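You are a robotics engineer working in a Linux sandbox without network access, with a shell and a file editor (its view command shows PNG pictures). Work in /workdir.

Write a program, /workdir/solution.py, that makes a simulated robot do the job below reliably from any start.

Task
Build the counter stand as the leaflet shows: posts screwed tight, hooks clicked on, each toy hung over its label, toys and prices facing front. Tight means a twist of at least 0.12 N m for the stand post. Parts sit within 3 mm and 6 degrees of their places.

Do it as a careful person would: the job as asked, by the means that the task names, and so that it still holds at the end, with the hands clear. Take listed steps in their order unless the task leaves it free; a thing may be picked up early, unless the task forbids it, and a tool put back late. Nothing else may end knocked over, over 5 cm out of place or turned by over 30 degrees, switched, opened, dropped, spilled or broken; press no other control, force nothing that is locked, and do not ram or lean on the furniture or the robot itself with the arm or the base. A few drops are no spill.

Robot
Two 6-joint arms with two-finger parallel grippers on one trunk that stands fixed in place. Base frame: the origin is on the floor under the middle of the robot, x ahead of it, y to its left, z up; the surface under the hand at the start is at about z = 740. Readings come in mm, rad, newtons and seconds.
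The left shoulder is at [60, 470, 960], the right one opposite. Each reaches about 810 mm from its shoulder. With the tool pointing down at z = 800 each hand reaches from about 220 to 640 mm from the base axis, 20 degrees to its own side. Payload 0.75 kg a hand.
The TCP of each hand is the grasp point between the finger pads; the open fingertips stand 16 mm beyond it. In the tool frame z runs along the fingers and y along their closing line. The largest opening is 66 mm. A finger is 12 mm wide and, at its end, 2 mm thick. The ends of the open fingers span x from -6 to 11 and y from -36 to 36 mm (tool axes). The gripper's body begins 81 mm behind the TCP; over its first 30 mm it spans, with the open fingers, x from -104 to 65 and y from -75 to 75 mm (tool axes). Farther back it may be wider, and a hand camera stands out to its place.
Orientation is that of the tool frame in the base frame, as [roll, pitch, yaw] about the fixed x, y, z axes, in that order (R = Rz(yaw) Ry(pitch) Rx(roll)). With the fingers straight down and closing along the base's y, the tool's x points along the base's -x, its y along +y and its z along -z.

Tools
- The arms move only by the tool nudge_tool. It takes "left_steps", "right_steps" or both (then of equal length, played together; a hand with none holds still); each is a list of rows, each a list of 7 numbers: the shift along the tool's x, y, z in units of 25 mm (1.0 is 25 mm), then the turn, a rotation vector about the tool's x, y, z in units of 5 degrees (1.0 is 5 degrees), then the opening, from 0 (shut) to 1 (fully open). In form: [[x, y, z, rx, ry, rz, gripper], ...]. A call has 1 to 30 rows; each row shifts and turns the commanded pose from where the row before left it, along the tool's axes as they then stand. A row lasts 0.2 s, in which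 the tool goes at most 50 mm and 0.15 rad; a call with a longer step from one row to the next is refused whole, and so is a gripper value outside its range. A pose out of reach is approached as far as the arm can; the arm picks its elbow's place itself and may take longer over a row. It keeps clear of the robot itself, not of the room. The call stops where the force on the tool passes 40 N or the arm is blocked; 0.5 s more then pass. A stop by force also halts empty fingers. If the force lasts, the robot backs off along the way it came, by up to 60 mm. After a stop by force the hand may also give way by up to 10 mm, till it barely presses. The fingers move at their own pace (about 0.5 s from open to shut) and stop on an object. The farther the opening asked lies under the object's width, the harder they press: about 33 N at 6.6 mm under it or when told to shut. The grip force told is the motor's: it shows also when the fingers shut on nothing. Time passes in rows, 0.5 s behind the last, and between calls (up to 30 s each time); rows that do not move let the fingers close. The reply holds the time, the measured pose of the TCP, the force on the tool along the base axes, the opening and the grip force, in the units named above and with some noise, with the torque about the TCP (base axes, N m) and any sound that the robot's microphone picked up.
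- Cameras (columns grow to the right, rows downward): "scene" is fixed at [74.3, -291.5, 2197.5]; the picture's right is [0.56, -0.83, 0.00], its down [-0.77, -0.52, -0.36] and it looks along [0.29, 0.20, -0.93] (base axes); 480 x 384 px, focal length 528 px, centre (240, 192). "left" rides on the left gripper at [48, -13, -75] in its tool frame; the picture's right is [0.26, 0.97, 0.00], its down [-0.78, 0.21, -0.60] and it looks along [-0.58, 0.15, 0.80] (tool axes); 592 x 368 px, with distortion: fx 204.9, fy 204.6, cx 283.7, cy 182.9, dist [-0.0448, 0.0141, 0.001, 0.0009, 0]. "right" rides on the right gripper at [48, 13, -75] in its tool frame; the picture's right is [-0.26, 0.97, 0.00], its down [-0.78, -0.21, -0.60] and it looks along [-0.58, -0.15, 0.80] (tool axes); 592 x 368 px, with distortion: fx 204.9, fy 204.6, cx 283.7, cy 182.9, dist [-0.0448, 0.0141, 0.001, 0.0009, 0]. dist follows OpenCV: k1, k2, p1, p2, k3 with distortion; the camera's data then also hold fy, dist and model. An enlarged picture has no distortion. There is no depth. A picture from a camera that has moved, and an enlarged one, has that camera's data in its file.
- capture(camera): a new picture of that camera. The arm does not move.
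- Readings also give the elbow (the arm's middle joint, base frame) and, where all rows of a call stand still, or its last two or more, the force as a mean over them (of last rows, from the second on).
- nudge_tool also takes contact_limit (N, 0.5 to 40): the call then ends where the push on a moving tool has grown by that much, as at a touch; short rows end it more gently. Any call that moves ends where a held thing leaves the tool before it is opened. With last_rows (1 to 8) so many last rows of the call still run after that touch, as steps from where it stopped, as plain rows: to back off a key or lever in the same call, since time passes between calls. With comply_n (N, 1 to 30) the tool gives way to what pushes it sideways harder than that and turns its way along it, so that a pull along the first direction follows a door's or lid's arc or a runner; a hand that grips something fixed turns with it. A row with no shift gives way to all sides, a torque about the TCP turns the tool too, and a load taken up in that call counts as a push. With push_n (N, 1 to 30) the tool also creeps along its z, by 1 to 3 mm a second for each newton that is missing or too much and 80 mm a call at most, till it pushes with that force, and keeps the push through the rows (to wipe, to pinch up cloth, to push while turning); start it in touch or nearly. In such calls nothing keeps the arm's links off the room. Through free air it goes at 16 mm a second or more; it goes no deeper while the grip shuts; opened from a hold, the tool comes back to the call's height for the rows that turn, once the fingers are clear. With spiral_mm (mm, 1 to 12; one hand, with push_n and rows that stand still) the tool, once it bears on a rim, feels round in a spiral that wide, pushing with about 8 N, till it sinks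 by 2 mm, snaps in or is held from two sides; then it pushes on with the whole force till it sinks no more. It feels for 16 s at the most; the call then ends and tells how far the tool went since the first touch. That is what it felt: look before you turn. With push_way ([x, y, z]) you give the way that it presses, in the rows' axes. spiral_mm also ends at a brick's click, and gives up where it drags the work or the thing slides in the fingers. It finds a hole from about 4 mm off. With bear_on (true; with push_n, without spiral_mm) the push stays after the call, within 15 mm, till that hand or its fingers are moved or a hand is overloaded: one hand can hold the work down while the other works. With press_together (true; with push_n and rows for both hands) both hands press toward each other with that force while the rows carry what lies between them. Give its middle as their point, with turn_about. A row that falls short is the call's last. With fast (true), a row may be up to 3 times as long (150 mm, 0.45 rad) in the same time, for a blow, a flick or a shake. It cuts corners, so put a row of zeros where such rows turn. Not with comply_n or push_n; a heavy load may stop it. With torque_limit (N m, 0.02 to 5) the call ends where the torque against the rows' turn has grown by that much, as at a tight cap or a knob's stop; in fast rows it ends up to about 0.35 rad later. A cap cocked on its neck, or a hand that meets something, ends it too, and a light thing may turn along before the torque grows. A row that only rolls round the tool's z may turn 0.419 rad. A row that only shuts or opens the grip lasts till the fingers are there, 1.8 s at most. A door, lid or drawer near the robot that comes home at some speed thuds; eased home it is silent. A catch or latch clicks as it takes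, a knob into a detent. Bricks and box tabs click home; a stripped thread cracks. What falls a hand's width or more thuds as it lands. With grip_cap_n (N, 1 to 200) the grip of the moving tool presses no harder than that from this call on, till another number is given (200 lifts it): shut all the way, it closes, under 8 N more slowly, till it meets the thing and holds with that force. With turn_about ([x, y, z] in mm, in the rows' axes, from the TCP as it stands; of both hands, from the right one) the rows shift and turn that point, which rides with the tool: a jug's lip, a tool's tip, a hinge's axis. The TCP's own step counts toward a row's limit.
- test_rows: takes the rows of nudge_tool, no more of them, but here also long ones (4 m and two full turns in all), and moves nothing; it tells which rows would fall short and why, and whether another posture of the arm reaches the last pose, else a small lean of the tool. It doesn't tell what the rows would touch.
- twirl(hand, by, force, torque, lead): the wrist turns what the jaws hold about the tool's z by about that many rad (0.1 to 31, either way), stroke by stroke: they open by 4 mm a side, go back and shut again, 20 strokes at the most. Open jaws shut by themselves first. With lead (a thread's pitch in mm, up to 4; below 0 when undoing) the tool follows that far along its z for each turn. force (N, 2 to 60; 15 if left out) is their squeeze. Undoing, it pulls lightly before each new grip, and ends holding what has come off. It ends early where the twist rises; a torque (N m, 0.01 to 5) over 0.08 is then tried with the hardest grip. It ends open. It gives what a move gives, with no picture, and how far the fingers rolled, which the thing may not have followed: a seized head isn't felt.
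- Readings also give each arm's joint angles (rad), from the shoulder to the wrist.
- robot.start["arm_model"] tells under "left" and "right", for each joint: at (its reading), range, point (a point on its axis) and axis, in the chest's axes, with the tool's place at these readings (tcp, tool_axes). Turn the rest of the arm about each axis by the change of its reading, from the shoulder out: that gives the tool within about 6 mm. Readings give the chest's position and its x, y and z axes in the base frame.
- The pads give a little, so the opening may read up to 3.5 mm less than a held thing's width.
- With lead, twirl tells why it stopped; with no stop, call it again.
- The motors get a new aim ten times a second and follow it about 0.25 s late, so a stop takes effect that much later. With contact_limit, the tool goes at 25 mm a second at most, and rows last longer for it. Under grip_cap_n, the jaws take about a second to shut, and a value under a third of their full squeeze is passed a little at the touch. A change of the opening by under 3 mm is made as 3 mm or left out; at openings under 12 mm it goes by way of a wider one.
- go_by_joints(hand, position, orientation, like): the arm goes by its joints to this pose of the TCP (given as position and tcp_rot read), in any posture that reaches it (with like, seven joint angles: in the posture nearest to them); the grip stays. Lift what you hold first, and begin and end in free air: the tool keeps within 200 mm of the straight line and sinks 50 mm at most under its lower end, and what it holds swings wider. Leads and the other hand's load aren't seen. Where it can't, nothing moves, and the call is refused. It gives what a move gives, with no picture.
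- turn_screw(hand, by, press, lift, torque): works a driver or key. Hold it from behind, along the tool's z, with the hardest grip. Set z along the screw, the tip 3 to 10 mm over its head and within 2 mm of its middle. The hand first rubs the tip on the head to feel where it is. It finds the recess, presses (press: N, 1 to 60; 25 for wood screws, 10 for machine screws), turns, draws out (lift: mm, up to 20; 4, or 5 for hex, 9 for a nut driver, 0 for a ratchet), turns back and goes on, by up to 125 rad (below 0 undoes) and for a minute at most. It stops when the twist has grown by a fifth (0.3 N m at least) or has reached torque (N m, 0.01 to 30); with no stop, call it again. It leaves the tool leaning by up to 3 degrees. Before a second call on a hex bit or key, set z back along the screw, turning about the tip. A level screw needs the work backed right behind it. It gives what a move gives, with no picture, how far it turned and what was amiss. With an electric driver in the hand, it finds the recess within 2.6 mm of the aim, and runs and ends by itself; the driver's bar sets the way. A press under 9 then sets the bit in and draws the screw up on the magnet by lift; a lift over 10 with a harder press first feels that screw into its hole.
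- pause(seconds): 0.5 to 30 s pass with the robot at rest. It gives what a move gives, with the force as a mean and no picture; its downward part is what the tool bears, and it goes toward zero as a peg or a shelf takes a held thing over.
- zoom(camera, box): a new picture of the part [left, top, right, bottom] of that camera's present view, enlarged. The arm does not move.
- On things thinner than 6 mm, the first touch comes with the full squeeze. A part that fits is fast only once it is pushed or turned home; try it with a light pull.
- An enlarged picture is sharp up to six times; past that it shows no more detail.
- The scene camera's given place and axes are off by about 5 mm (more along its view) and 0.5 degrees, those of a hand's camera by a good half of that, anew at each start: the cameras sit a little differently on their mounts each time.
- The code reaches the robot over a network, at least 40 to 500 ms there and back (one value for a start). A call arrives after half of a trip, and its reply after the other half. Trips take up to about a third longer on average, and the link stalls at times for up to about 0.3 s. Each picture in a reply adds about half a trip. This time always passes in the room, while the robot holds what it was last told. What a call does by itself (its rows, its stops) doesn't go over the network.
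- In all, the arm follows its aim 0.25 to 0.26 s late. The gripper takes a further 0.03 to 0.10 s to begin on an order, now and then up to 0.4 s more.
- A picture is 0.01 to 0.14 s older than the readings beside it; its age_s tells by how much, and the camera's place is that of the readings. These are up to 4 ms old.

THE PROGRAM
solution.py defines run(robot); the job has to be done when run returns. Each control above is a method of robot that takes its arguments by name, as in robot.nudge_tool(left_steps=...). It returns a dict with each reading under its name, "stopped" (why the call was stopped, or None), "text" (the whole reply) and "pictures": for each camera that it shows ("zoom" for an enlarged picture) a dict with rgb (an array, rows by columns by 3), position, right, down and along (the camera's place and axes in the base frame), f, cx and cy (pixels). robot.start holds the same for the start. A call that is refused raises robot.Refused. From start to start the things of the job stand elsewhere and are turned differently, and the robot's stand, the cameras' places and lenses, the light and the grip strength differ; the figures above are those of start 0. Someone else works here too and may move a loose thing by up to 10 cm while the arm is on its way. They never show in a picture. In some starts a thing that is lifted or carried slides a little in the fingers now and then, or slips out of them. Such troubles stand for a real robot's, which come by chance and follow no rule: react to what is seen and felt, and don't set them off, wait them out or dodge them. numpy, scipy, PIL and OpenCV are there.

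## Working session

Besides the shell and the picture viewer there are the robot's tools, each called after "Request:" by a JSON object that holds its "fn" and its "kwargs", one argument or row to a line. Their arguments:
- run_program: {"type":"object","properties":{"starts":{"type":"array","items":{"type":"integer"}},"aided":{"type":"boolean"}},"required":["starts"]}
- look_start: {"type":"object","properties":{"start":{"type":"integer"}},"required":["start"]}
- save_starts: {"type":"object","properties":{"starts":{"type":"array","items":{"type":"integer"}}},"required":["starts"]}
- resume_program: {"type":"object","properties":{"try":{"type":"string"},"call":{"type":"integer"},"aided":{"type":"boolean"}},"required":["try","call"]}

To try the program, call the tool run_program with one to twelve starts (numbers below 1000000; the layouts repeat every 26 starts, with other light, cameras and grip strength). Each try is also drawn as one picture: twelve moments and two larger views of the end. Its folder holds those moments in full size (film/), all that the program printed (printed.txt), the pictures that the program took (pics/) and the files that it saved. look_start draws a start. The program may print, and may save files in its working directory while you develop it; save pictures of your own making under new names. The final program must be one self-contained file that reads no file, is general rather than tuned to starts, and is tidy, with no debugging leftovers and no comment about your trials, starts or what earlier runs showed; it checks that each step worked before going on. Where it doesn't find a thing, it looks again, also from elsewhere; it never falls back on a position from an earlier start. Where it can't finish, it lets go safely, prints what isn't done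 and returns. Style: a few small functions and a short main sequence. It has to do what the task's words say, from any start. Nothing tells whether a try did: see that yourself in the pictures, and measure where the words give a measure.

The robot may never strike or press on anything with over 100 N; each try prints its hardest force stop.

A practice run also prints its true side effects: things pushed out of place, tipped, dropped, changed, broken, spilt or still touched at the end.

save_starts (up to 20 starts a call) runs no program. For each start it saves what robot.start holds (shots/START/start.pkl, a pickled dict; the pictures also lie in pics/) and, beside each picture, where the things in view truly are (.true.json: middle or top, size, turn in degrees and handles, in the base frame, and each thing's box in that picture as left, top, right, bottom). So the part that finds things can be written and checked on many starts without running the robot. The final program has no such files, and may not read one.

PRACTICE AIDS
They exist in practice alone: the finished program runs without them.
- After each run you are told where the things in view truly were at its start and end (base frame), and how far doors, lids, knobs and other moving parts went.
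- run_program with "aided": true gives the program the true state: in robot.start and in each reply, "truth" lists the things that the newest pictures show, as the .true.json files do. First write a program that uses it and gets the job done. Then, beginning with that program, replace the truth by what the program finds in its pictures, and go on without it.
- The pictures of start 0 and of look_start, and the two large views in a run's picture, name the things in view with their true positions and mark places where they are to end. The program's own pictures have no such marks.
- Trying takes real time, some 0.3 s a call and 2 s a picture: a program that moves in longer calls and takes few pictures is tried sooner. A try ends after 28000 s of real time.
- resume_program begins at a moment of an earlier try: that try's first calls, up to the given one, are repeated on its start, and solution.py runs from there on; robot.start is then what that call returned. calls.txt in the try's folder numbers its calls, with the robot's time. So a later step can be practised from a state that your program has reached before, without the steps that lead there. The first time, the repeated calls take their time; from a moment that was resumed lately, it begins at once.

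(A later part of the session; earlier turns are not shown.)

```bash
cd /workdir; cat src/60_w* src/65_s*
```

```text
# ------------------------------------------------------------------------------------------------------- the world

class World:
    """The robot and all that is known about the table."""

    def __init__(self, robot):
        self.robot, self.belief, self.heard = robot, Belief(), ""
        self.base, self.parts, self.bodies, self.brinks, self.wanted = None, [], [], [], set()
        self.arms = [Arm(self, side) for side in ("left", "right")]
        self.scene = Camera(self.belief, "scene", robot.start["pictures"]["scene"])

    def call(self, control, **arguments):
        try:
            reply = getattr(self.robot, control)(**arguments)
        except self.robot.Refused as refusal:
            raise Mishap(str(refusal)) from refusal
        if "left_position" in reply:
            self.heard += reply["text"]
            for arm in self.arms:
                arm.read(reply)
        return reply

    @property
    def stand(self):
        """The base and the parts that sit on it."""
        return [self.base, *(part for part in self.parts if part.parent is part.host)]

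    @property
    def loose_parts(self):
        return [part for part in self.parts if part.known and not part.parent]

    def things(self, *without):
        return [(body.shape, body.pose) for body in self.bodies if body.known and body not in without]

    def stand_to_be(self, base, before=None):
        """The shapes and poses of the stand on a base, when it is finished or as it is before some part is added."""
        parts = [part for part in self.parts if not before or part.step <= before.step and part is not before]
        return [(body.shape, base @ body.home) for body in (self.base, *parts)]

    def obstacles(self, *without):
        heights = [body.shape.high[2] - body.shape.low[2] for body in self.wanted if not body.known]
        return FURNITURE + self.things(*without) + [(UNEXPLORED, pose(height * Z)) for height in sorted(heights)[-1:]]

    def screens(self, camera, *without):
        arms = [part for arm in self.arms for part in arm.shapes() if arm is not camera.arm or part[0] is not PALM]
        return [(shape, np.eye(4)) for shape in TRUNK] + self.things(*without) + arms

    def snap(self, camera, centre, radius):
        """An enlarged picture of what lies within `radius` of `centre`."""
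        seen = apply(inv(camera.pose), centre)
        depth = max(seen[2], 10)
        share = np.clip(radius * camera.focal * norm(seen) / depth ** 2 / camera.size[1], 1 / 12, 1 / 2)
        half = camera.size * share
        return self.zoom(camera, np.clip(seen[:2] / depth * camera.focal + camera.centre, half, camera.size - half), half)

    def zoom(self, camera, pixel, half):
        data = self.call("zoom", camera=camera.name, box=np.r_[pixel - half, pixel + half].tolist())["pictures"]["zoom"]
        if camera.arm:
            camera.arm.bend_to(camera_pose(data) @ inv(camera.told))
        return Picture(data)

    def match(self, camera, picture, body):
        """Fits a body to a fresh picture. Returns the fit, what may hide the body, and the news for the filter."""
        expected, cov, jacobian = body.seen_from(camera)
        about, back = adjoint(pose(body.shape.middle)), inv(camera.pose)
        cov = 1.5 * cov + about @ scatter(0.7, 0.25) @ about.T
        screens = [(KNUCKLES, body.pose)] if body.shape is FINGERTIPS else self.screens(camera, body)
        screens = [(shape, back @ placed) for shape, placed in screens]
        fit = picture.fit(body.shape, expected, cov, screens)
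        return fit, screens, (jacobian, fit.weight, (fit.weight + inv(cov)) @ twist_of(inv(expected) @ fit.pose))

    def measure(self, camera, picture, body, least=0.5):
        """Takes in a body's pose and returns how much of its outline shows; 0 if it is not where it should be."""
        fit, screens, news = self.match(camera, picture, body)
        if fit.share < least or fit.surprise > 30:
            return 0
        self.belief.update(*news)
        body.read_print(picture, fit.pose, screens)
        return fit.share

    def choose(self, camera, picture, body, guesses):
        """Puts a body at that one of some guesses (the arguments of its `put`) which fits a fresh picture best."""
        def merit(guess):
            body.put(*guess)
            return self.match(camera, picture, body)[0].merit

        body.put(*(max(guesses, key=merit) if len(guesses) > 1 else guesses[0]))

    def look(self, camera, centre, radius, *bodies):
        picture = self.snap(camera, centre, radius)
        return [self.measure(camera, picture, body) for body in bodies]

    def glimpse(self, body):
        """Whether any camera, from where it is, sees the body where it should be."""
        cameras = [camera for camera in (self.scene, *(arm.camera for arm in self.arms)) if camera.covers(body.middle)]
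        return any(self.measure(camera, self.snap(camera, body.middle, body.shape.radius + 20), body, 0.58)
                   for camera in cameras)

    def cards_touching(self, card):
        return [other for other in self.loose_parts if other is not card and other.shape is card.shape is CARD
                and clearance(moved(card.pose, card.kind.balls), [(CARD, other.pose)]) < 1]

    def holder(self, part):
        return next((arm for arm in self.arms if arm.held is part), None)

    def free_arm(self, place):
        """The empty arm that is nearest to a place."""
        return min(self.arms, key=lambda arm: (arm.held is not None, norm(arm.shoulder[:3, 3] - place)))

    def lookouts(self, arm, spots, wanted, distance, kept_free):
        """Yields joint angles at which an arm's camera sees the spots, from about that direction and distance."""
        centre, count = spots.mean(0), 2000
        ways = unit(unit(wanted) + RANDOM.normal(0, 1, (count, 3)) * RANDOM.random((count, 1)))
        distances = distance * np.exp(RANDOM.normal(0.15, 0.35, count))
        eyes, aside = centre + ways * distances[:, None], RANDOM.normal(-0.38 * X, (0.06, 0.13, 0), (count, 3))
        cameras = facing(eyes, -ways, RANDOM.normal(0, 1, (count, 3))) @ pose(turn=aside)
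        joints = arm.solve(cameras @ inv(arm.camera.local))
        costs = 3 * norm(ways - unit(wanted), axis=1) + 2 * abs(np.log(distances / distance))
        order = np.argsort(costs + 0.4 * norm(joints - arm.joints, axis=1))
        order, obstacles = order[leeway(joints[order]) > 0.05], arm.obstacles()
        screens = [part for part in obstacles if part[0].distance(apply(inv(part[1]), spots)).min() > 7]
        for some in map(np.array, itertools.batched(order, 20)):
            for k in some[arm.room(joints[some], [*obstacles, *kept_free], WIDEST) > 28]:
                if hidden(spots, eyes[k], screens).mean() < 0.25:
                    yield joints[k]

    def view(self, arm, spots, wanted, distance, kept_free=()):
        for joints in itertools.islice(self.lookouts(arm, np.atleast_2d(spots), wanted, distance, kept_free), 3):
            with contextlib.suppress(NoWay):
                arm.travel(joints)
                return arm.open_to(WIDEST)
        raise NoWay(f"the {arm.side} camera finds no place to look from")
# -------------------------------------------------------------------------------------------- searching the table

WORKPLACE = (200, -580), (830, 700)


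def tiles(low, high, side):
    """The middles of tiles, at most so wide, that cover a stretch of the table."""
    return box(*(np.linspace(a, b, 1 + 2 * int(np.ceil((b - a) / side)))[1::2] for a, b in zip(low, high)), [TABLE])


class PlanView(Picture):
    """A stretch of the table as a camera would see it looking straight down, stitched at 1 mm a pixel."""

    def __init__(self, world, camera, low, high):
        self.pose, self.stretch = facing(camera.pose[:3, 3], -Z, -X), (low, high)
        low, high = np.subtract(low, (50, 130)), np.add(high, 130)
        size = (high - low)[::-1].astype(int)
        on_table = np.array([[0, -1, high[0]], [-1, 0, high[1]], [0, 0, TABLE], [0, 0, 1]])
        total = np.zeros((*size[::-1], 4), "f4")
        for spot in filter(camera.covers, tiles(low, high, 320)):
            picture = world.snap(camera, spot, 230)
            weight = np.outer(*(np.hanning(count) for count in picture.size[::-1]))[..., None] ** 2
            lens = np.r_[np.c_[np.eye(2) * picture.focal, picture.centre], [Z]]
            total += cv2.warpPerspective(np.dstack([picture.rgb * weight, weight]).astype("f4"),
                                         lens @ inv(camera.pose)[:3] @ on_table, size,
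                                         flags=cv2.WARP_INVERSE_MAP | cv2.INTER_LINEAR)
        x, y, z = np.r_[high, TABLE] - self.pose[:3, 3]
        super().__init__({"rgb": (total[..., :3] / (total[..., 3:] + 1e-20)).astype("u1"), "f": -z, "cx": y + 0.5,
                          "cy": x + 0.5})
        self.taken = self.covered(world.screens(camera, *world.bodies)) | (total[..., 3] == 0)
        outline = high - self.find_table()[:, 0, ::-1]
        self.brinks = [(BRINK, facing((-a * c, -b * c, 0), Z, (a, b, 0))) for a, b, c in ConvexHull(outline).equations]
        for thing in world.things():
            self.explain(*thing)

    def find_table(self):
        """Takes the commonest colour for the table's. Returns the table's outline, beyond which nothing counts."""
        colour = np.log(cv2.GaussianBlur(self.rgb.astype("f4"), (0, 0), 0.8) + 8)
        shade = colour.mean(2)
        chroma = colour - shade[..., None]
        sample = RANDOM.choice(chroma[~self.taken], 1000)
        alike = norm(sample[:, None] - sample, axis=2) < 0.05
        self.tint = 1.41 * norm(chroma - sample[alike[alike.sum(1).argmax()]].mean(0), axis=2)
        table = (self.tint < 0.09) & ~self.taken
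        table = cv2.erode((table & (shade > np.median(shade[table]) - 0.45)).astype("u1"), np.ones((7, 7)))
        outline = cv2.convexHull(cv2.findNonZero(table))
        self.taken |= cv2.fillConvexPoly(table, outline, 1) == 0
        return outline

    def covered(self, screens):
        """Which pixels the screens (shape, pose in the room) take up."""
        pixels = np.dstack(np.meshgrid(*((np.arange(n // 4) + 0.5) * n / (n // 4) - 0.5 for n in self.size)))
        points = apply(self.pose, np.insert(np.vstack(pixels) - self.centre, 2, self.focal, 1))
        mask = hidden(points, self.pose[:3, 3], screens, 4).reshape(pixels.shape[:2])
        return cv2.resize(mask.astype("f4"), self.size) > 0.4

    def likeness(self, shape):
        return (0.5 + np.minimum(self.tint - shape.tint[0], shape.tint[1] - self.tint) / 0.08).clip(0, 1)

    def explain(self, shape, placed):
        """Marks the pixels of a known thing, but not pale things that lie on a rack."""
        covered = self.covered([(shape, placed)])
        inner = cv2.erode(covered.astype("u1"), np.ones((17, 17))) * (shape in RACKS)
        self.taken |= covered & (self.tint > np.where(inner, WARM[0], PALE[0]))

    def evidence(self, shape, scale):
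        """The edge maps, followed by a map of what may be the shape and one of what may be something else."""
        inside = 255 * self.likeness(shape)
        layers = np.dstack([inside, 255 - inside, 0 * inside]).astype("u1")
        layers[self.taken] = 110, 230, 255
        layers = cv2.resize(layers, None, fx=1 / scale, fy=1 / scale, interpolation=cv2.INTER_AREA)
        inside, outside, _ = cv2.split(cv2.dilate(layers, np.ones((3, 3))))
        return np.r_[np.where(layers[..., 2] > 200, self.edges(scale) // 2 + 60, self.edges(scale)), [inside, outside]]

    def rate(self, windows, scale, shape, placed):
        """(score, pose) by the edges on a shape's outline and the colours on both sides of it."""
        eye = inv(placed)[:3, 3]
        points, ways = shape.outline(eye, 130 if scale > 1 else 250)
        beside = points + unit(np.cross(ways, points - eye)) * np.resize([-6, 1.4, 6, -1.4], (len(points), 1))
        on = shape.hides(2 * beside - eye, eye, 0)
        score, placed = self.slide(windows, scale, placed, (points, self.directions(placed, points, ways)),
                                   (beside[on], -2), (beside[~on], -1))
        return score * min(0.45 + 2 * on.mean(), 1), placed

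    def proposals(self, shape):
        """(score, pose in the view) of the shape in each way that it can rest, at its best place in each tile."""
        scale, results = int(np.clip(shape.radius / 40, 2, 6)), []
        maps = self.evidence(shape, scale)
        for rest in shape.rests:
            corners = apply(rest, np.vstack(shape.ends))
            side = np.clip(7 * scale * (self.focal / corners[:, 2].max() - 1), 50, 220)
            circle = 2 * np.pi / (len(shape.turns) if rest[2, 2] > 0.99 else 1)
            yaws = np.arange(0, circle, 2.5 * scale / norm(corners[:, :2], axis=1).max())
            windows = windows_on(maps, int(side / 2 / scale) + 2)
            results += [self.rate(windows, scale, shape, placed) for placed in
                        np.vstack(inv(self.pose) @ pose(tiles(*self.stretch, side), yaws[:, None, None] * Z) @ rest)]
        return sorted(results, key=lambda result: -result[0])

    def candidates(self, body, things, least):
        """Yields, for one place after another, the poses in which a body like this one may lie there."""
        shape, eye, back = body.shape, self.pose[:3, 3], inv(self.pose)
        left = [(1, back @ placed @ slot) for rack, placed in things for slot in STOWED.get((rack, shape), ())]
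        left += self.proposals(shape)
        screens = [(CARD, back @ pose(6 * Z) @ placed) for thing, placed in things if thing is CARD]
        for _ in range(20):
            if not left or left[0][0] < least:
                return
            places = self.project(apply(np.array([placed for _, placed in left]), shape.middle))
            near, best, poses = norm(places - places[0], axis=1) < shape.radius / 2.5, left[0][0], []
            for score, placed in itertools.compress(left, near):
                if score > 0.8 * best and len(poses) < 6 and all(shape.mismatch(placed, other) > 0.4 for other in poses):
                    poses.append(placed)
            stowed = best == 1
            left = left[1:] if stowed else list(itertools.compress(left, ~near))
            for _ in range(0 if stowed else 2):
                poses = [self.fit(shape, placed, body.doubt(self.pose @ placed, eye), screens).pose for placed in poses]
            windows = windows_on(self.evidence(shape, 1), 5 if stowed else 1)
            scores = [self.rate(windows, 1, shape, placed)[0] for placed in poses]
            note('CAND', body.name, round(best, 2), np.round(scores, 2), apply(self.pose @ poses[0], shape.middle).round())  # DEV
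            poses = [self.pose @ poses[k] for k in np.argsort(scores)[::-1]]
            outline = apply(poses[0], shape.outline(apply(inv(poses[0]), eye), 100)[0])
            if max(scores) > (0.25 if stowed else least) and hidden(outline, eye, things, 2).mean() < 0.75:
                yield poses


def confirm(world, body, poses, eye):
    """Looks closely, from two sides, whether a body lies in one of these poses."""
    shape, centre = body.shape, apply(poses[0], body.shape.middle)
    arm = world.free_arm(centre)
    arm.other.park()
    body.looks, placed, shares = Body.looks, poses[0], []
    homeward, across = unit((arm.shoulder[:3, 3] - centre) * [1, 1, 0]), -arm.sign * Y
    while np.count_nonzero(shares) < 2:
        normal = placed[:3, np.argmin(shape.high - shape.low)]
        across = -across if abs(normal[2]) > 0.8 else -np.sign(normal @ across) * unit(normal * [1, 1, 0])
        spots = (centre + apply(placed, box(*zip(shape.low, shape.high)))) / 2
        world.view(arm, spots, 0.4 * homeward + 1.4 * across + 2 * Z + normal[2] * normal, 150 + shape.radius)
        picture = world.snap(arm.camera, centre, shape.radius + 30)
        if not shares:
            world.choose(arm.camera, picture, body, [(None, guess, body.doubt(guess, eye)) for guess in poses])
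            placed = body.pose
        shares.append(world.measure(arm.camera, picture, body, {PRICE: 0.55, BAR: 0.55, CARD_RACK: 0.36}.get(shape, 0.5)))
        if shares.count(0) > len(shares) / 2:
            return False
    printed = body.looks.max() > {CARD: 0, PRICE: 0.55 if sum(shares) < 1.65 else 0}.get(shape, -1)
    twin = any(other.known and other.shape is shape and norm(other.middle - body.middle) < 8 for other in world.bodies)
    return printed and not twin and body.raise_onto_table() < 11


def clear_view(world):
    """Takes the arms out of the scene camera's view of the table."""
    for arm in world.arms:
        arm.park()
    for arm in world.arms:
        with contextlib.suppress(NoWay):
            arm.duck(world.scene.pose[:3, 3], tiles(*WORKPLACE, 50))


def plan_views(world, near):
    """Yields views of the table: the scene camera's, and then those of the hands, beginning near a place."""
    clear_view(world)
    view = PlanView(world, world.scene, *WORKPLACE)
    world.brinks = view.brinks
    yield view
    for spot in sorted(tiles(*WORKPLACE, 330), key=lambda spot: norm(spot - near)):
        arm = world.free_arm(spot)
        arm.other.park()
        with contextlib.suppress(NoWay):
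            world.view(arm, spot, (-0.3, 0, 1), 430)
            yield PlanView(world, arm.camera, spot[:2] - 190, spot[:2] + 190)


def spot_in(world, view, bodies, least):
    """Looks in a plan view for some bodies of the same shape."""
    for poses in view.candidates(bodies[0], world.things(), least):
        body, eye = bodies[0], view.pose[:3, 3]
        with contextlib.suppress(NoWay):
            body.known = confirm(world, body, poses, eye)
            # A card that this one covers in part may have been misread.
            for card in world.cards_touching(body) if body.known else ():
                confirm(world, card, [card.pose], eye)
        note('CONFIRM', body.name, body.known, body.middle)  # DEV
        if body.known:
            view.explain(body.shape, bodies.pop(0).pose)
        if not bodies:
            return


def find(world, bodies):
    """Searches the table for the bodies. Till they are found, the hands keep higher than they may stand."""
    for body in bodies:
        body.known = False
    world.wanted.update(bodies)
    try:
        for view in plan_views(world, bodies[0].middle):
            keep_plan(world, view)  # DEV
            for least, shape in itertools.product((0.53, 0.34), dict.fromkeys(body.shape for body in bodies)):
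                if missing := [body for body in bodies if body.shape is shape and not body.known]:
                    spot_in(world, view, missing, least - 0.15 if shape in (LEAFLET, BAR, *RACKS) else least)
            if all(body.known for body in bodies):
                return True
        return False
    finally:
        world.wanted -= set(bodies)


def locate(world, body):
    """Makes sure where a body is that may have moved."""
    body.loosen(scatter((3, 3, 0), (0, 0, 1)), pose(body.middle))
    if not (body.known and world.glimpse(body) or find(world, [body])):
        raise Mishap(f"the {body.name} is nowhere to be seen")


def calibrate(world, distance, ways):
    """Lets each hand look at the base from these directions, and at its own fingertips."""
    base = world.base
    for arm in world.arms:
        arm.other.park()
        for way in ways:
            with contextlib.suppress(NoWay):
                world.view(arm, apply(base.pose, box(both(100), both(40), [30])), np.multiply(way, [1, arm.sign, 1]), distance)
                world.look(arm.camera, base.middle, 70 + 0.4 * distance, base)
        world.measure(arm.camera, world.snap(arm.camera, arm.tool.pose[:3, 3], 45), arm.tips, 0.4)
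    clear_view(world)
    world.look(world.scene, base.middle, 220, base)
```

```bash
cd /workdir; cat src/85_f* src/87_t*
```

```text
# ------------------------------------------------------------------------------------------- screwing and clicking

THREAD = 3 * 2 * np.pi
BIT = 6 * DEG
SHAFT, FOOT = 20, 28
OPENINGS = {SHAFT: 33, FOOT: 37}


def longest_swing(arm, post, width):
    """Tool poses, given from the base, of the longest clockwise swing round a post where it is so wide."""
    orbit = post.seat @ pose(turn=-np.arange(120)[:, None, None] * BIT * Z) @ POSTS.grips[0, POSTS.widths == width]
    tools, obstacles = post.host.pose @ orbit, arm.world.obstacles(post)
    fine = arm.effort([tools[:-1], tools[1:], tools[1:] @ BACK], obstacles, OPENINGS[width], 1.5) < np.inf
    runs = np.array(list(itertools.accumulate(fine, lambda run, good: (run + 1) * good, initial=0 * fine[0])))
    end, grip = np.unravel_index(runs.argmax(), runs.shape)
    return orbit[end + 1 - runs.max():end + 1, grip][:36]


def reach_round(world, post, width):
    """Brings the hand that can swing the farthest round a post. Returns its arm and the swing."""
    arm, swing = max(((arm, longest_swing(arm, post, width)) for arm in world.arms), key=lambda pair: len(pair[1]))
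    note('SWING', width, len(swing), arm.side, swing[:1, 2, 3].round(), round(turn_of(post.pose)[2] / DEG))  # DEV
    if len(swing) < 3:
        raise NoWay("no hand has room to turn the post")
    arm.other.park()
    reach_for(arm, world.base, swing[0], OPENINGS[width])
    return arm, swing


def stroke(arm, post, swing, width):
    """Grips a post, turns it through a swing and goes back. Returns the width, twist and squeeze at the far end."""
    base = post.host
    arm.settle(base.pose @ swing[0], within=1.8)
    arm.grip(0)
    arm.follow(np.vstack([arm.goal, arm.solve(base.pose @ swing[1:])]), 25, free=False)
    felt = arm.width, arm.moment[2], arm.squeeze
    note('FELT', round(post.turned / DEG), *felt)  # DEV
    arm.grip(OPENINGS[width])
    base.loosen(4 * NUDGE, post.pose)
    arm.world.glimpse(base)
    arm.follow(np.vstack([arm.joints, arm.solve(base.pose @ swing[-2::-1])]), free=False)
    return felt


def tighten(arm, post, swing, width):
    """Makes short strokes till the fingers are felt to slip on the post. Returns how hard they squeezed."""
    middle, felt = max(len(swing) // 2 - 2, 0), np.zeros((0, 3))
    arm.follow(np.vstack([arm.joints, arm.solve(post.host.pose @ swing[:middle + 1])]), free=False)
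    for _ in range(20):
        felt = np.vstack([felt, stroke(arm, post, swing[middle:middle + 4], width)])
        felt = felt[felt[:, 0] > width - 1.8]
        if len(felt) >= 7 and felt[-5:, 1].mean() > 0.07:
            break
    arm.glide(arm.tool.pose @ BACK, free=False)
    if len(felt) < 7:
        raise Mishap("the fingers lose the post")
    return felt[:, 2].mean()


def screw_tight(world, post):
    """Screws a post down by its shaft. Weak fingers slip there too soon, so they finish at its wider foot."""
    arm, swing = reach_round(world, post, SHAFT)
    for _ in range(int((THREAD - post.turned) / BIT / (len(swing) - 1)) + 4):
        if post.turned < THREAD and stroke(arm, post, swing, SHAFT)[0] > 0.6 * SHAFT:
            post.turned += (len(swing) - 1) * BIT
    if tighten(arm, post, swing, SHAFT) < 24:
        try:
            arm, swing = reach_round(world, post, FOOT)
            tighten(arm, post, swing, FOOT)
        except NoWay:
            print("No hand gets at the foot of a post, so it may not be quite tight.")
    if post.turned < THREAD or not looks_seated(world, post, 2.6):
        post.turned = min(post.turned, THREAD / 3)
        raise Mishap("the post is not down on the base")


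def click_on(world, hook):
    """Pushes a hook's clip straight down with the shut fingertips, till it is heard to snap."""
    leans = pose(turn=box(*2 * [np.arange(-45, 46, 15) * DEG], [0]))[:, None]
    ways = np.vstack(pose(3 * Z) @ leans @ facing(0 * Z, -Z, compass(4)) @ pose((-3.5, 0, -15.5)))
    tools = hook.pose @ ways
    costs = np.array([arm.effort(drop_way(40, 7)[:, None] @ tools, world.obstacles(), 0)
                      for arm in world.arms]) + 8 * tools[:, 2, 2]
    if costs.min() == np.inf:
        raise NoWay("no hand gets at the hook's clip")
    side, way = np.unravel_index(costs.argmin(), costs.shape)
    arm, way = world.arms[side], ways[way]
    arm.other.park()
    arm.grip(0)
    arm.travel(arm.solve(pose(40 * Z) @ hook.pose @ way))
    for force in (17, 22, 27):
        arm.settle(pose(10 * Z) @ hook.pose @ way, within=2)
        world.look(arm.camera, hook.pose[:3, 3], 70, hook.host, hook)
        arm.settle(pose(6 * Z) @ hook.pose @ way)
        arm.glide(pose(-2 * Z) @ hook.pose @ way, 5, free=False)
        arm.press(-force * Z, hook.pose[:3, 3], 0.7)
        note('PUSH', force, arm.force, 'snap' in world.heard)  # DEV
        arm.glide(pose(40 * Z) @ hook.pose @ way, free=False)
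        if "snap" in world.heard:
            return
    raise Mishap("the hook does not click on")


# ----------------------------------------------------------------------------------- making room, moving the base

def pull_of(stud, shift):
    """How the base, which rubs on the table, moves when it is pulled a little way by a stud."""
    turn = np.cross(stud, shift) / (stud @ stud + 170 ** 2)
    return screw(np.r_[shift - np.cross(turn, stud), turn])


HANDLES = box(STUDS, [42], [0])
PULLS = np.array([pull_of(stud, 25 * way) for way in compass(16) for stud in HANDLES])
RIM = Shape([box(both(192), both(68), (0, 4))]).balls(14) + [0, 0, 4, 0]
WRISTS_AT_HEADER = box(both(174), [42], [411])


def reach_to(bases, points):
    """How far points of the base are from the nearer shoulder."""
    return norm(apply(bases, points)[..., None, :] - SHOULDERS, axis=-1).min(-1)


def bad_for_posts(bases):
    """How far, in mm, poses of the base are from facing the robot with both studs in easy reach."""
    turn = np.arctan2(bases[..., 1, 1], bases[..., 0, 1])
    x, y = bases[..., 0, 3], bases[..., 1, 3]
    excess = [170 * abs(turn) - 35, 460 - x, abs(y) - 190, reach_to(bases, HANDLES).max(-1) - 700]
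    return norm(np.maximum(excess, 0), axis=0)


def bad_for_header(bases):
    return 3 * np.maximum(reach_to(bases, WRISTS_AT_HEADER).min(-1) - 565, 0)


def awkwardness(bases):
    return np.hypot(bad_for_posts(bases), bad_for_header(bases))


def set_aside(world, part, reserved=()):
    note('ASIDE', part.name, part.middle)  # DEV
    arm = fetch(world, part)
    try:
        put_down(arm, reserved)
    except NoWay:
        put_down(hand_over(arm, part), reserved)
    locate(world, part)


def withdraw(world):
    """Empties the hands and takes them away from the table."""
    for arm in world.arms:
        if arm.held:
            put_down(arm)
        arm.park()


def clear_away(world, part, reserved=()):
    if not any(attempt(world, set_aside, part, reserved) for _ in range(2)):
        attempt(world, withdraw)


def make_room(world, bases):
    """Sets aside the parts that the base would meet in these poses, and those that the stand would bar off."""
    swept, stand = [(BASE, base) for base in bases[1:]], world.stand_to_be(bases[-1])[1:]
    fixtures = world.obstacles(world.base, *world.parts)
    for part in sorted(world.loose_parts, key=lambda part: (is_buried(world, part), -part.middle[2])):
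        balls = moved(part.pose, part.kind.balls)
        costs = pick_costs(world, part, [(part.shape, part.pose), *fixtures, *world.stand_to_be(bases[-1], part)])[0]
        barred_off = costs.min() > 9 + pick_costs(world, part, fixtures)[0].min()
        if barred_off or clearance(balls, swept) < 3 or clearance(balls, stand) < 15:
            clear_away(world, part, swept + stand)


def pull_costs(before, after, plans, barred):
    """The cost of each plan's last pull: more after a change of stud, and far more out of reach or at a barred place."""
    reach = reach_to(np.array([before, after]), HANDLES).max(0)
    for place in barred:
        reach[norm(apply(before, HANDLES) - place, axis=2) < 40] = np.inf
    reach = reach[np.arange(len(plans)), plans[:, -1] % 2]
    return 5 * (np.diff(plans[:, -2:]).sum(1) % 2) + np.interp(reach, (690, 750, 751), (1, 5, 999))


def plan_tow(world, barred):
    """A row of PULLS that takes the base to a handier place, past the racks and through few loose parts."""
    fixtures, cheapest = world.obstacles(world.base, *world.parts)[1:], np.full(128 ** 3, np.inf)
    bases, costs, plans, met = world.base.pose[None], np.zeros(1), np.zeros((1, 0), "i1"), np.zeros(1, int)
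    best, tight = (awkwardness(bases)[0] - 15, []), min(clearance(moved(bases[0], RIM), fixtures) - 1, 0)
    while True:
        old, pull = np.divmod(np.arange(len(bases) * len(PULLS)), len(PULLS))
        before, bases, plans = bases[old], bases[old] @ PULLS[pull], np.c_[plans[old], pull.astype("i1")]
        costs = costs[old] + pull_costs(before, bases, plans, barred)
        cells = np.c_[bases[:, :2, 3] / 11, np.arctan2(bases[:, 0, 0], bases[:, 1, 0]) / 0.06].round().astype(int)
        cells, order = cells % 128 @ 128 ** np.arange(3), np.argsort(costs)
        kept = order[np.unique(cells[order], return_index=True)[1]]
        kept = kept[costs[kept] < np.minimum(cheapest[cells[kept]] - 10, best[0])]
        kept = kept[np.argsort(costs[kept] + awkwardness(bases[kept]) / 5)[:1000]]
        if not len(kept):
            return best[1]
        cheapest[cells[kept]], bases, plans, met = costs[kept], bases[kept], plans[kept], met[old[kept]]
        gaps = clearance(rims := moved(bases, RIM), fixtures)
        costs = costs[kept] + 10 * np.exp(-gaps.clip(0) / 5) + 999 * (gaps < tight)
        for k, part in enumerate(world.loose_parts):
            newly_met = (clearance(rims, [(part.shape, part.pose)], 6.0) < 5) & (~met >> k)
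            costs, met = costs + (5 + part.shape.radius / 40) * newly_met, met | newly_met << k
        totals = costs + awkwardness(bases) + 10 * np.exp(-gaps.clip(0) / 15)
        best = min(best, (totals.min(), plans[totals.argmin()].tolist()))


def towed(base, pulls):
    return np.array(list(itertools.accumulate(PULLS[pulls], np.matmul, initial=base.pose)))


def drag(arm, tools, ways):
    """Takes the held end of the base along, pulling harder where the other end has to slide and while it lags."""
    joints, push = arm.solve(pose(5 * Z) @ tools), 0
    torques = levers(arm.poses(joints), tools[:, :3, 3])[0] @ (4 * (Z + ways))[..., None]
    arm.follow(np.vstack([arm.goal, joints + torques[..., 0] / STIFFNESS]), 10, free=False)
    for _ in range(2):
        if norm((tools[-1] - arm.tool.pose)[:2, 3]) > 12:
            push += 0.8 * (joints[-1] - arm.joints)
            arm.follow([arm.goal, arm.goal], free=False, push=push)
    arm.glide(pose((tools[0, 2, 3] - arm.tool.pose[2, 3]) * Z) @ arm.tool.pose, 5, free=False)


def tow(world, pulls):
    """Takes the base by a stud, or by the post on it, and makes the first few of some pulls."""
    base, post = world.base, world.parts[pulls[0] % 2]
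    bases = towed(base, list(itertools.takewhile(lambda pull: pull % 2 == pulls[0] % 2, pulls[:7])))
    height, width, tilts = (50, 20, (20, 35, 50)) if post.done else (8, 8, (30, 36, 40, 45, 60, 75, 90))
    grips = np.array([grip for grip, _, _ in pinches(height * Z, Y, X, tilts, width, depth=width / 2 + 1)])
    # The hand turns a little more clockwise than the base, so that it cannot undo a post.
    handles = bases @ post.seat @ pose(turn=-2 * DEG * np.arange(len(bases))[:, None] * Z)
    tools, opening = handles[:, None] @ np.vstack(POST.turns[:, None] @ grips), opening_for(width + 4)
    costs = np.array([[arm.effort([tools[0] @ BACK, tools[0]], world.obstacles(base, post), opening, 4),
                       *(arm.effort([a, b, b @ BACK], world.obstacles(*world.stand), opening, 4)
                         for a, b in itertools.pairwise(tools))] for arm in world.arms])
    costs = np.maximum.accumulate(costs, 1)[:, 1:] - np.arange(len(bases) - 1)[:, None] + 2 * tools[0, :, 2, 2]
    note('TOW', pulls[:7], len(pulls), costs.min().round(1), base.pose[:2, 3], round(turn_of(base.pose)[2] / DEG))  # DEV
    if costs.min() == np.inf:
        raise NoWay("no hand gets at the base")
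    side, last, grip = np.unravel_index(costs.argmin(), costs.shape)
    arm, tools = world.arms[side], inv(base.pose) @ tools[:last + 2, grip]
    slides = np.diff(bases[:last + 2, :3, 3], axis=0, prepend=bases[:1, :3, 3]) @ bases[last // 2, :3, 0]
    arm.other.park()
    reach_for(arm, base, tools[0], opening)
    arm.grip(0)
    start = arm.tool.pose[:3, 3]
    if arm.width > width - 3.5:
        drag(arm, base.pose @ tools, np.outer(np.tanh(slides / 8), bases[last // 2, :3, 0]))
        base.relabel(inv(bases[0]) @ bases[last + 1])
        base.relabel(pull_of(HANDLES[pulls[0] % 2], (inv(base.pose) @ arm.tool.pose - tools[0])[:3, 3] * [1, 1, 0]))
        base.loosen(scatter((2, 2, 0), (0, 0, 3)), base.pose @ post.seat)
    shift = norm(arm.tool.pose[:3, 3] - start)
    let_go(arm, width)
    note('TOWED', last + 1, round(shift), bases[last + 1, :2, 3], round(turn_of(bases[last + 1])[2] / DEG), base.pose[:2, 3], round(turn_of(base.pose)[2] / DEG))  # DEV
    locate(world, base)
    if shift < 8:
        raise Mishap("the base does not come along")


def place_base(world):
    """Tows the base to a handier place, as far as there is room."""
    barred = []
    for _ in range(20):
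        if not world.base.known or not (pulls := plan_tow(world, barred)):
            return
        make_room(world, towed(world.base, pulls))
        if not any(attempt(world, tow, pulls) for _ in range(2) if world.base.known):
            barred.append(apply(world.base.pose, HANDLES[pulls[0] % 2]))
```

```bash
cd /workdir; cat src/20_s*; cat build.py; cat dry; cat ed.py
```

```text
# --------------------------------------------------------------------------------------------------------- shapes

PALE, WARM, ANY = (0.09, 0.58), (0.55, 9), (0.15, 9)


class Shape:
    """Convex solids with printed outlines (`marks`) on them. `clear` solids are in the way but don't show.

    `downs` are those of its directions that may point down while it rests on the table, and `tint` is the range
    in which its colour differs from the table's. In so many `turns` about its z it looks the same, and shifted
    along its x by one of the `repeats` it looks much the same.
    """

    def __init__(self, solids, marks=(), clear=(), downs=(-Z,), tint=PALE, turns=1, repeats=()):
        hulls = [ConvexHull(corners) for corners in [*solids, *clear]]
        edges = [(hull.points[np.delete(corners, k)], hull.equations[[face, other], :3], number < len(solids))
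                 for number, hull in enumerate(hulls) for face, corners in enumerate(hull.simplices)
                 for k, other in enumerate(hull.neighbors[face])
                 if other > face and hull.equations[face, :3] @ hull.equations[other, :3] < 0.9995]
        edges += [(corners[[k - 1, k]], [normal, normal / 2], True)
                  for corners, normal in marks for k in range(len(corners))]
        self.ends, self.normals, self.shows = (np.array(column) for column in zip(*edges))
        self.sharp = (self.normals[:, 0] * self.normals[:, 1]).sum(1) < 0.8
        planes = [np.unique(hull.equations.round(4), axis=0) for hull in hulls]
        self.planes, self.opaque = np.vstack(planes), len(solids)
        self.first = np.cumsum([0] + [len(some) for some in planes[:-1]])
        self.low, self.high = self.ends.min((0, 1)), self.ends.max((0, 1))
        self.middle, self.radius = (self.low + self.high) / 2, norm(self.high - self.low) / 2
        self.turns = pose(turn=np.arange(turns)[:, None] * 2 * np.pi / turns * Z)
        self.repeats = [pose(shift * X) for shift in repeats]
        self.tint, self.rests = tint, inv(facing(self.middle, -np.array(downs), [0.001, 1, 0.001]))
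        self.rests[:, 2, 3] -= apply(self.rests, np.vstack(self.ends))[..., 2].min(1)

    def distance(self, points):
        """Lower bound of each point's distance from the shape, negative inside."""
        return np.maximum.reduceat(self.planes[:, :3] @ points.T + self.planes[:, 3:], self.first).min(0)

    def hides(self, points, eye, grown):
        """Which points the shape, grown by so many mm, hides from the eye."""
        slope = (eye - points) @ self.planes[:, :3].T + 1e-9
        cut = (grown - points @ self.planes[:, :3].T - self.planes[:, 3]) / slope
        enters = np.maximum.reduceat(np.where(slope < 0, cut, 0), self.first, 1).clip(0)
        leaves = np.minimum.reduceat(np.where(slope > 0, cut, 1), self.first, 1).clip(None, 1)
        return (enters < leaves)[:, :self.opaque].any(1)

    def outline(self, eye, count):
        """Points spread evenly over the edges that the eye sees, and the edges' directions there."""
        faces = np.einsum("ijk,ik->ij", self.normals, eye - self.ends[:, 0]) > 0
        start, end = self.ends[self.shows & faces.any(1) & (self.sharp | ~faces.all(1))].swapaxes(0, 1)
        length = norm(unit(start - eye) - unit(end - eye), axis=1) + 1e-9
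        total = np.cumsum(length)
        along = (np.arange(count) + 0.5) / count * total[-1]
        edge = np.searchsorted(total, along)
        points = start[edge] + (end - start)[edge] * ((total[edge] - along) / length[edge])[:, None]
        seen = ~self.hides(points, eye, -0.12)
        return points[seen], unit(end - start)[edge[seen]]

    def mismatch(self, one, other):
        """The angle between two poses, leaving out turns that make no difference."""
        return norm(turn_of(inv(one @ self.turns) @ other), axis=1).min()

    def balls(self, step):
        """Small balls (x, y, z, radius) that stand for the shape when it is carried past other things."""
        edges = [np.linspace(start, end, 2 + int(2 * norm(end - start) / step)) for start, end in self.ends]
        grid = box(*(np.linspace(low, high, 3 + 2 * int((high - low) / step / 5))
                     for low, high in zip(self.low, self.high)))
        points = np.vstack([*edges, grid[self.distance(grid) < 0]])
        kept = np.unique((points / step).round(), axis=0, return_index=True)[1]
        return np.c_[points[kept], np.full(len(kept), step / 3)]


def box(xs, ys, zs):
    return np.array(list(itertools.product(xs, ys, zs)), float)


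def both(value):
    return -value, value


def lathe(profile, x=0.0, y=0.0, sides=20):
    angles = np.arange(sides) * 2 * np.pi / sides
    return np.array([(x + r * np.cos(angle), y + r * np.sin(angle), z) for r, z in profile for angle in angles])


def prism(outline, axis, *levels):
    return np.vstack([np.insert(np.array(outline, float), axis, level, 1) for level in levels])


def rod(start, end, radius):
    way = np.subtract(end, start)
    return apply(facing(start, way, X), lathe([(radius, 0), (radius, norm(way))], sides=12))


def oblong(us, vs, radius=0.0):
    """Outline of a rectangle, with rounded corners if a radius is given."""
    centres = box(np.subtract(us, both(radius)), np.subtract(vs, both(radius)), [0])[[3, 1, 0, 2], :2]
    return [centre + radius * np.array([np.cos(angle), np.sin(angle)]) for k, centre in enumerate(centres)
            for angle in (k + np.linspace(0, 1, 4 if radius else 1)) * np.pi / 2]


SLOTS = (-127.5, -42.5, 42.5, 127.5)
STUDS = both(172.0)
BASE = Shape([box(both(192), both(68), (0, 12)), *(lathe([(4, 11), (4, 24), (3, 25)], x, 42) for x in STUDS)],
             [(prism(oblong((x - 33, x + 33), (-60, -24)), 2, 12), Z) for x in SLOTS], tint=ANY, repeats=both(85))
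POST = Shape([lathe([(14, 0), (14, 15.5), (10, 19)]), lathe([(10, 19), (10, 142)]),
              lathe([(6, 142), (6, 211), (3, 220)])], downs=[-Z, (1, 0, 0.03)], turns=18)
BAR = Shape([box(both(180), (-13.5, -10), (0, 22)), *(lathe([(10, 0), (10, 50)], x) for x in STUDS),
             *(prism([(x + s * 13.5, 22), (x + s * 16, 25), (x + s * 18, 25), (x + s * 19, 22)], 1, -13.5, -10)
               for x in SLOTS for s in both(1))],
            [*((lathe([(6.3, z)], x), way) for x in STUDS for z, way in ((0, -Z), (50, Z))),
             *((prism(oblong((x - 10.5, x + 10.5), (2, 18)), 1, -13.5), -Y) for x in SLOTS)], downs=[-Z, -Y, Y])
HEADER = Shape([box(both(162), both(2), (0, 60)), *(lathe([(10, 0), (10, 29), (7, 32)], x) for x in STUDS)],
               downs=[-Z, (0, 1, 0.1)], tint=WARM, turns=2)
HOOK = Shape([prism([(-5.3, 3), (-2.3, 3), (-2.3, -17), (-4.7, -20), (-5.3, -20)], 0, -12, 12),
              prism([(5.3, 3), (2.3, 3), (2.3, -12), (4.7, -15), (5.3, -15)], 0, -12, 12),
              box(both(12), both(5.3), (0, 3)),
              rod((0, -5.3, -15.7), (0, -67.3, -15.7), 1.5), rod((0, -67.3, -15.7), (0, -76.3, -10.7), 1.5),
              rod((0, -4.3, -0.8), (0, -14.3, 11.8), 1.5), rod((0, -14.3, 11.8), (0, -80, 11.8), 1.5),
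              prism([(-8, 9), (8, 9), (8, 24), (6, 28), (-6, 28), (-8, 24)], 1, -82.7, -80)],
             downs=[(0, -0.04, -1), (-1, -0.05, 0), (1, -0.05, 0), (0, 0.22, 1)])
CARD = Shape([prism(oblong(both(36), both(56), 5), 1, -0.8, 0.8)],
             [(prism(oblong(both(13), (38, 47), 3.4), 1, 0.8 * side), side * Y) for side in both(1)],
             [prism(oblong(both(23), (-42, 16), 9), 1, -21.2, -0.8)], [-Y, Y, -Z, (1.7, -1, 0), (-1.7, -1, 0)], ANY)
PRICE = Shape([box(both(26), both(5.5), (0, 26))], downs=[-Z, Y])
POST_RACK = Shape([box(both(65), both(30), (0, 14)), *(lathe([(4, 13), (4, 26)], x) for x in both(38))],
                  tint=WARM, turns=2)
HOOK_RACK = Shape([box(both(92), both(37), (0, 8)), box(both(92), (20.3, 23.8), (7, 41.5))], tint=WARM)
CARD_RACK = Shape([box(both(86), both(49), (0, 10)),
                   *(box(both(86), (y + 1.3 * side, y + 7 * side), (9, 20)) for y in both(32) for side in both(1))],
                  tint=WARM, turns=2)
RACKS = POST_RACK, HOOK_RACK, CARD_RACK
STOWED = {(POST_RACK, POST): pose(box(both(38), [0], [14])),
          (HOOK_RACK, HOOK): pose(box((-69, -23, 23, 69), [22], [41.5]), 3 * DEG * X)}
EASEL = pose(2 * Z, -31 * DEG * X)
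LEAFLET = Shape([prism([(0, 2), (200, 2), (155, 260)], 0, -211, 211)],
                [(apply(EASEL, prism(oblong((x, x + 80.8), zs), 1, 0)), -EASEL[:3, 1])
                 for x in (-202, -40.4, 121.2) for zs in ((7, 138), (138, 269))], tint=ANY)

FINGER_SECTIONS = [(15, (-1, 8.5), (-0.5, 1.4)), (-28, (-16, 18), (3, 19.3)), (-47, (-33, 25), (3.6, 23)),
                   (-80, (-25, 17), (4, 23))]
FINGERS = [Shape([np.vstack([box(xs, side * np.array(ys), [z]) for z, xs, ys in pair])
                  for pair in itertools.pairwise(FINGER_SECTIONS)]) for side in both(1)]
FINGERTIPS = Shape([np.vstack([box(xs, side * (33 + np.array(ys)), [z]) for z, xs, ys in FINGER_SECTIONS[:2]])
                    for side in both(1)])
KNUCKLES = Shape([box((-33, 25), (36 * side, 56 * side), (-80, -28)) for side in both(1)])
PALM = Shape([box((-32, 22), both(75), (-105, -78)), box((20, 65), both(27), (-115, -71)),
              box((-104, -30), both(25), (-135, -92)), box((-40, 22), both(27), (-215, -100))])
FOREARM = Shape([box(both(25), both(32), (-320, 15))])
UPPER_ARM = Shape([box(both(25), both(35), (-20, 320)), box((0, 85), both(35), (275, 325))])
TRUNK = [Shape([box((-500, 183), both(620), (760, 836))]), Shape([box((-245, -165), both(45), (830, 1700))]),
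         *(Shape([box((-60, 140), (y - 85, y + 85), (830, 990))]) for y in both(470))]
UNEXPLORED = Shape([], clear=[box((180, 1000), both(900), (600, TABLE))])
BRINK = Shape([], clear=[box(both(2000), (-30, 2000), (600, 1000))])
TABLE_TOP = Shape([box((-500, 1500), both(1500), (600, TABLE))])
WALLS = [Shape([box((915, 1500), both(1500), (600, 1800))]), Shape([box((100, 1500), (-1500, -630), (600, 1800))])]
FURNITURE = [(shape, np.eye(4)) for shape in (TABLE_TOP, *TRUNK, *WALLS)]
import glob,sys
parts=[open(f).read().rstrip('\n') for f in sorted(glob.glob('/workdir/src/*.py'))]
code='\n\n\n'.join(parts)+'\n'
open('/workdir/dev/sol.py','w').write(code)
extra=''.join('\n\n'+open('/workdir/dev/'+f+'.py').read() for f in sys.argv[1:])
open('/workdir/solution.py','w').write(code+extra)
#!/bin/bash
cd /workdir; export OMP_NUM_THREADS=1 OPENBLAS_NUM_THREADS=1; rm -f tmp/route_*.pkl
printf '%s\n' "$@" | xargs -P2 -I{} sh -c 'python tmp/dry.py {} > tmp/d_{}.txt 2>&1'
for s in "$@"; do if grep -q Traceback tmp/d_$s.txt; then echo $s; tail -4 tmp/d_$s.txt; break; fi; cat tmp/d_$s.txt; done | sed -E 's/^ +[0-9]+ MISHAP(.*) \[[-0-9.np(), float]*\]$/  M\1/' | uniq -c | sed -E 's/^ +1 //' | cut -c1-${W:-250}
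def sub(f, *pairs):
    import glob
    f = glob.glob('/workdir/src/%s*' % f)[0] if not f.startswith('/') else f
    s = open(f).read()
    for a, b in zip(pairs[::2], pairs[1::2]):
        assert s.count(a) == 1, (s.count(a), a)
        s = s.replace(a, b)
    open(f, 'w').write(s)
```

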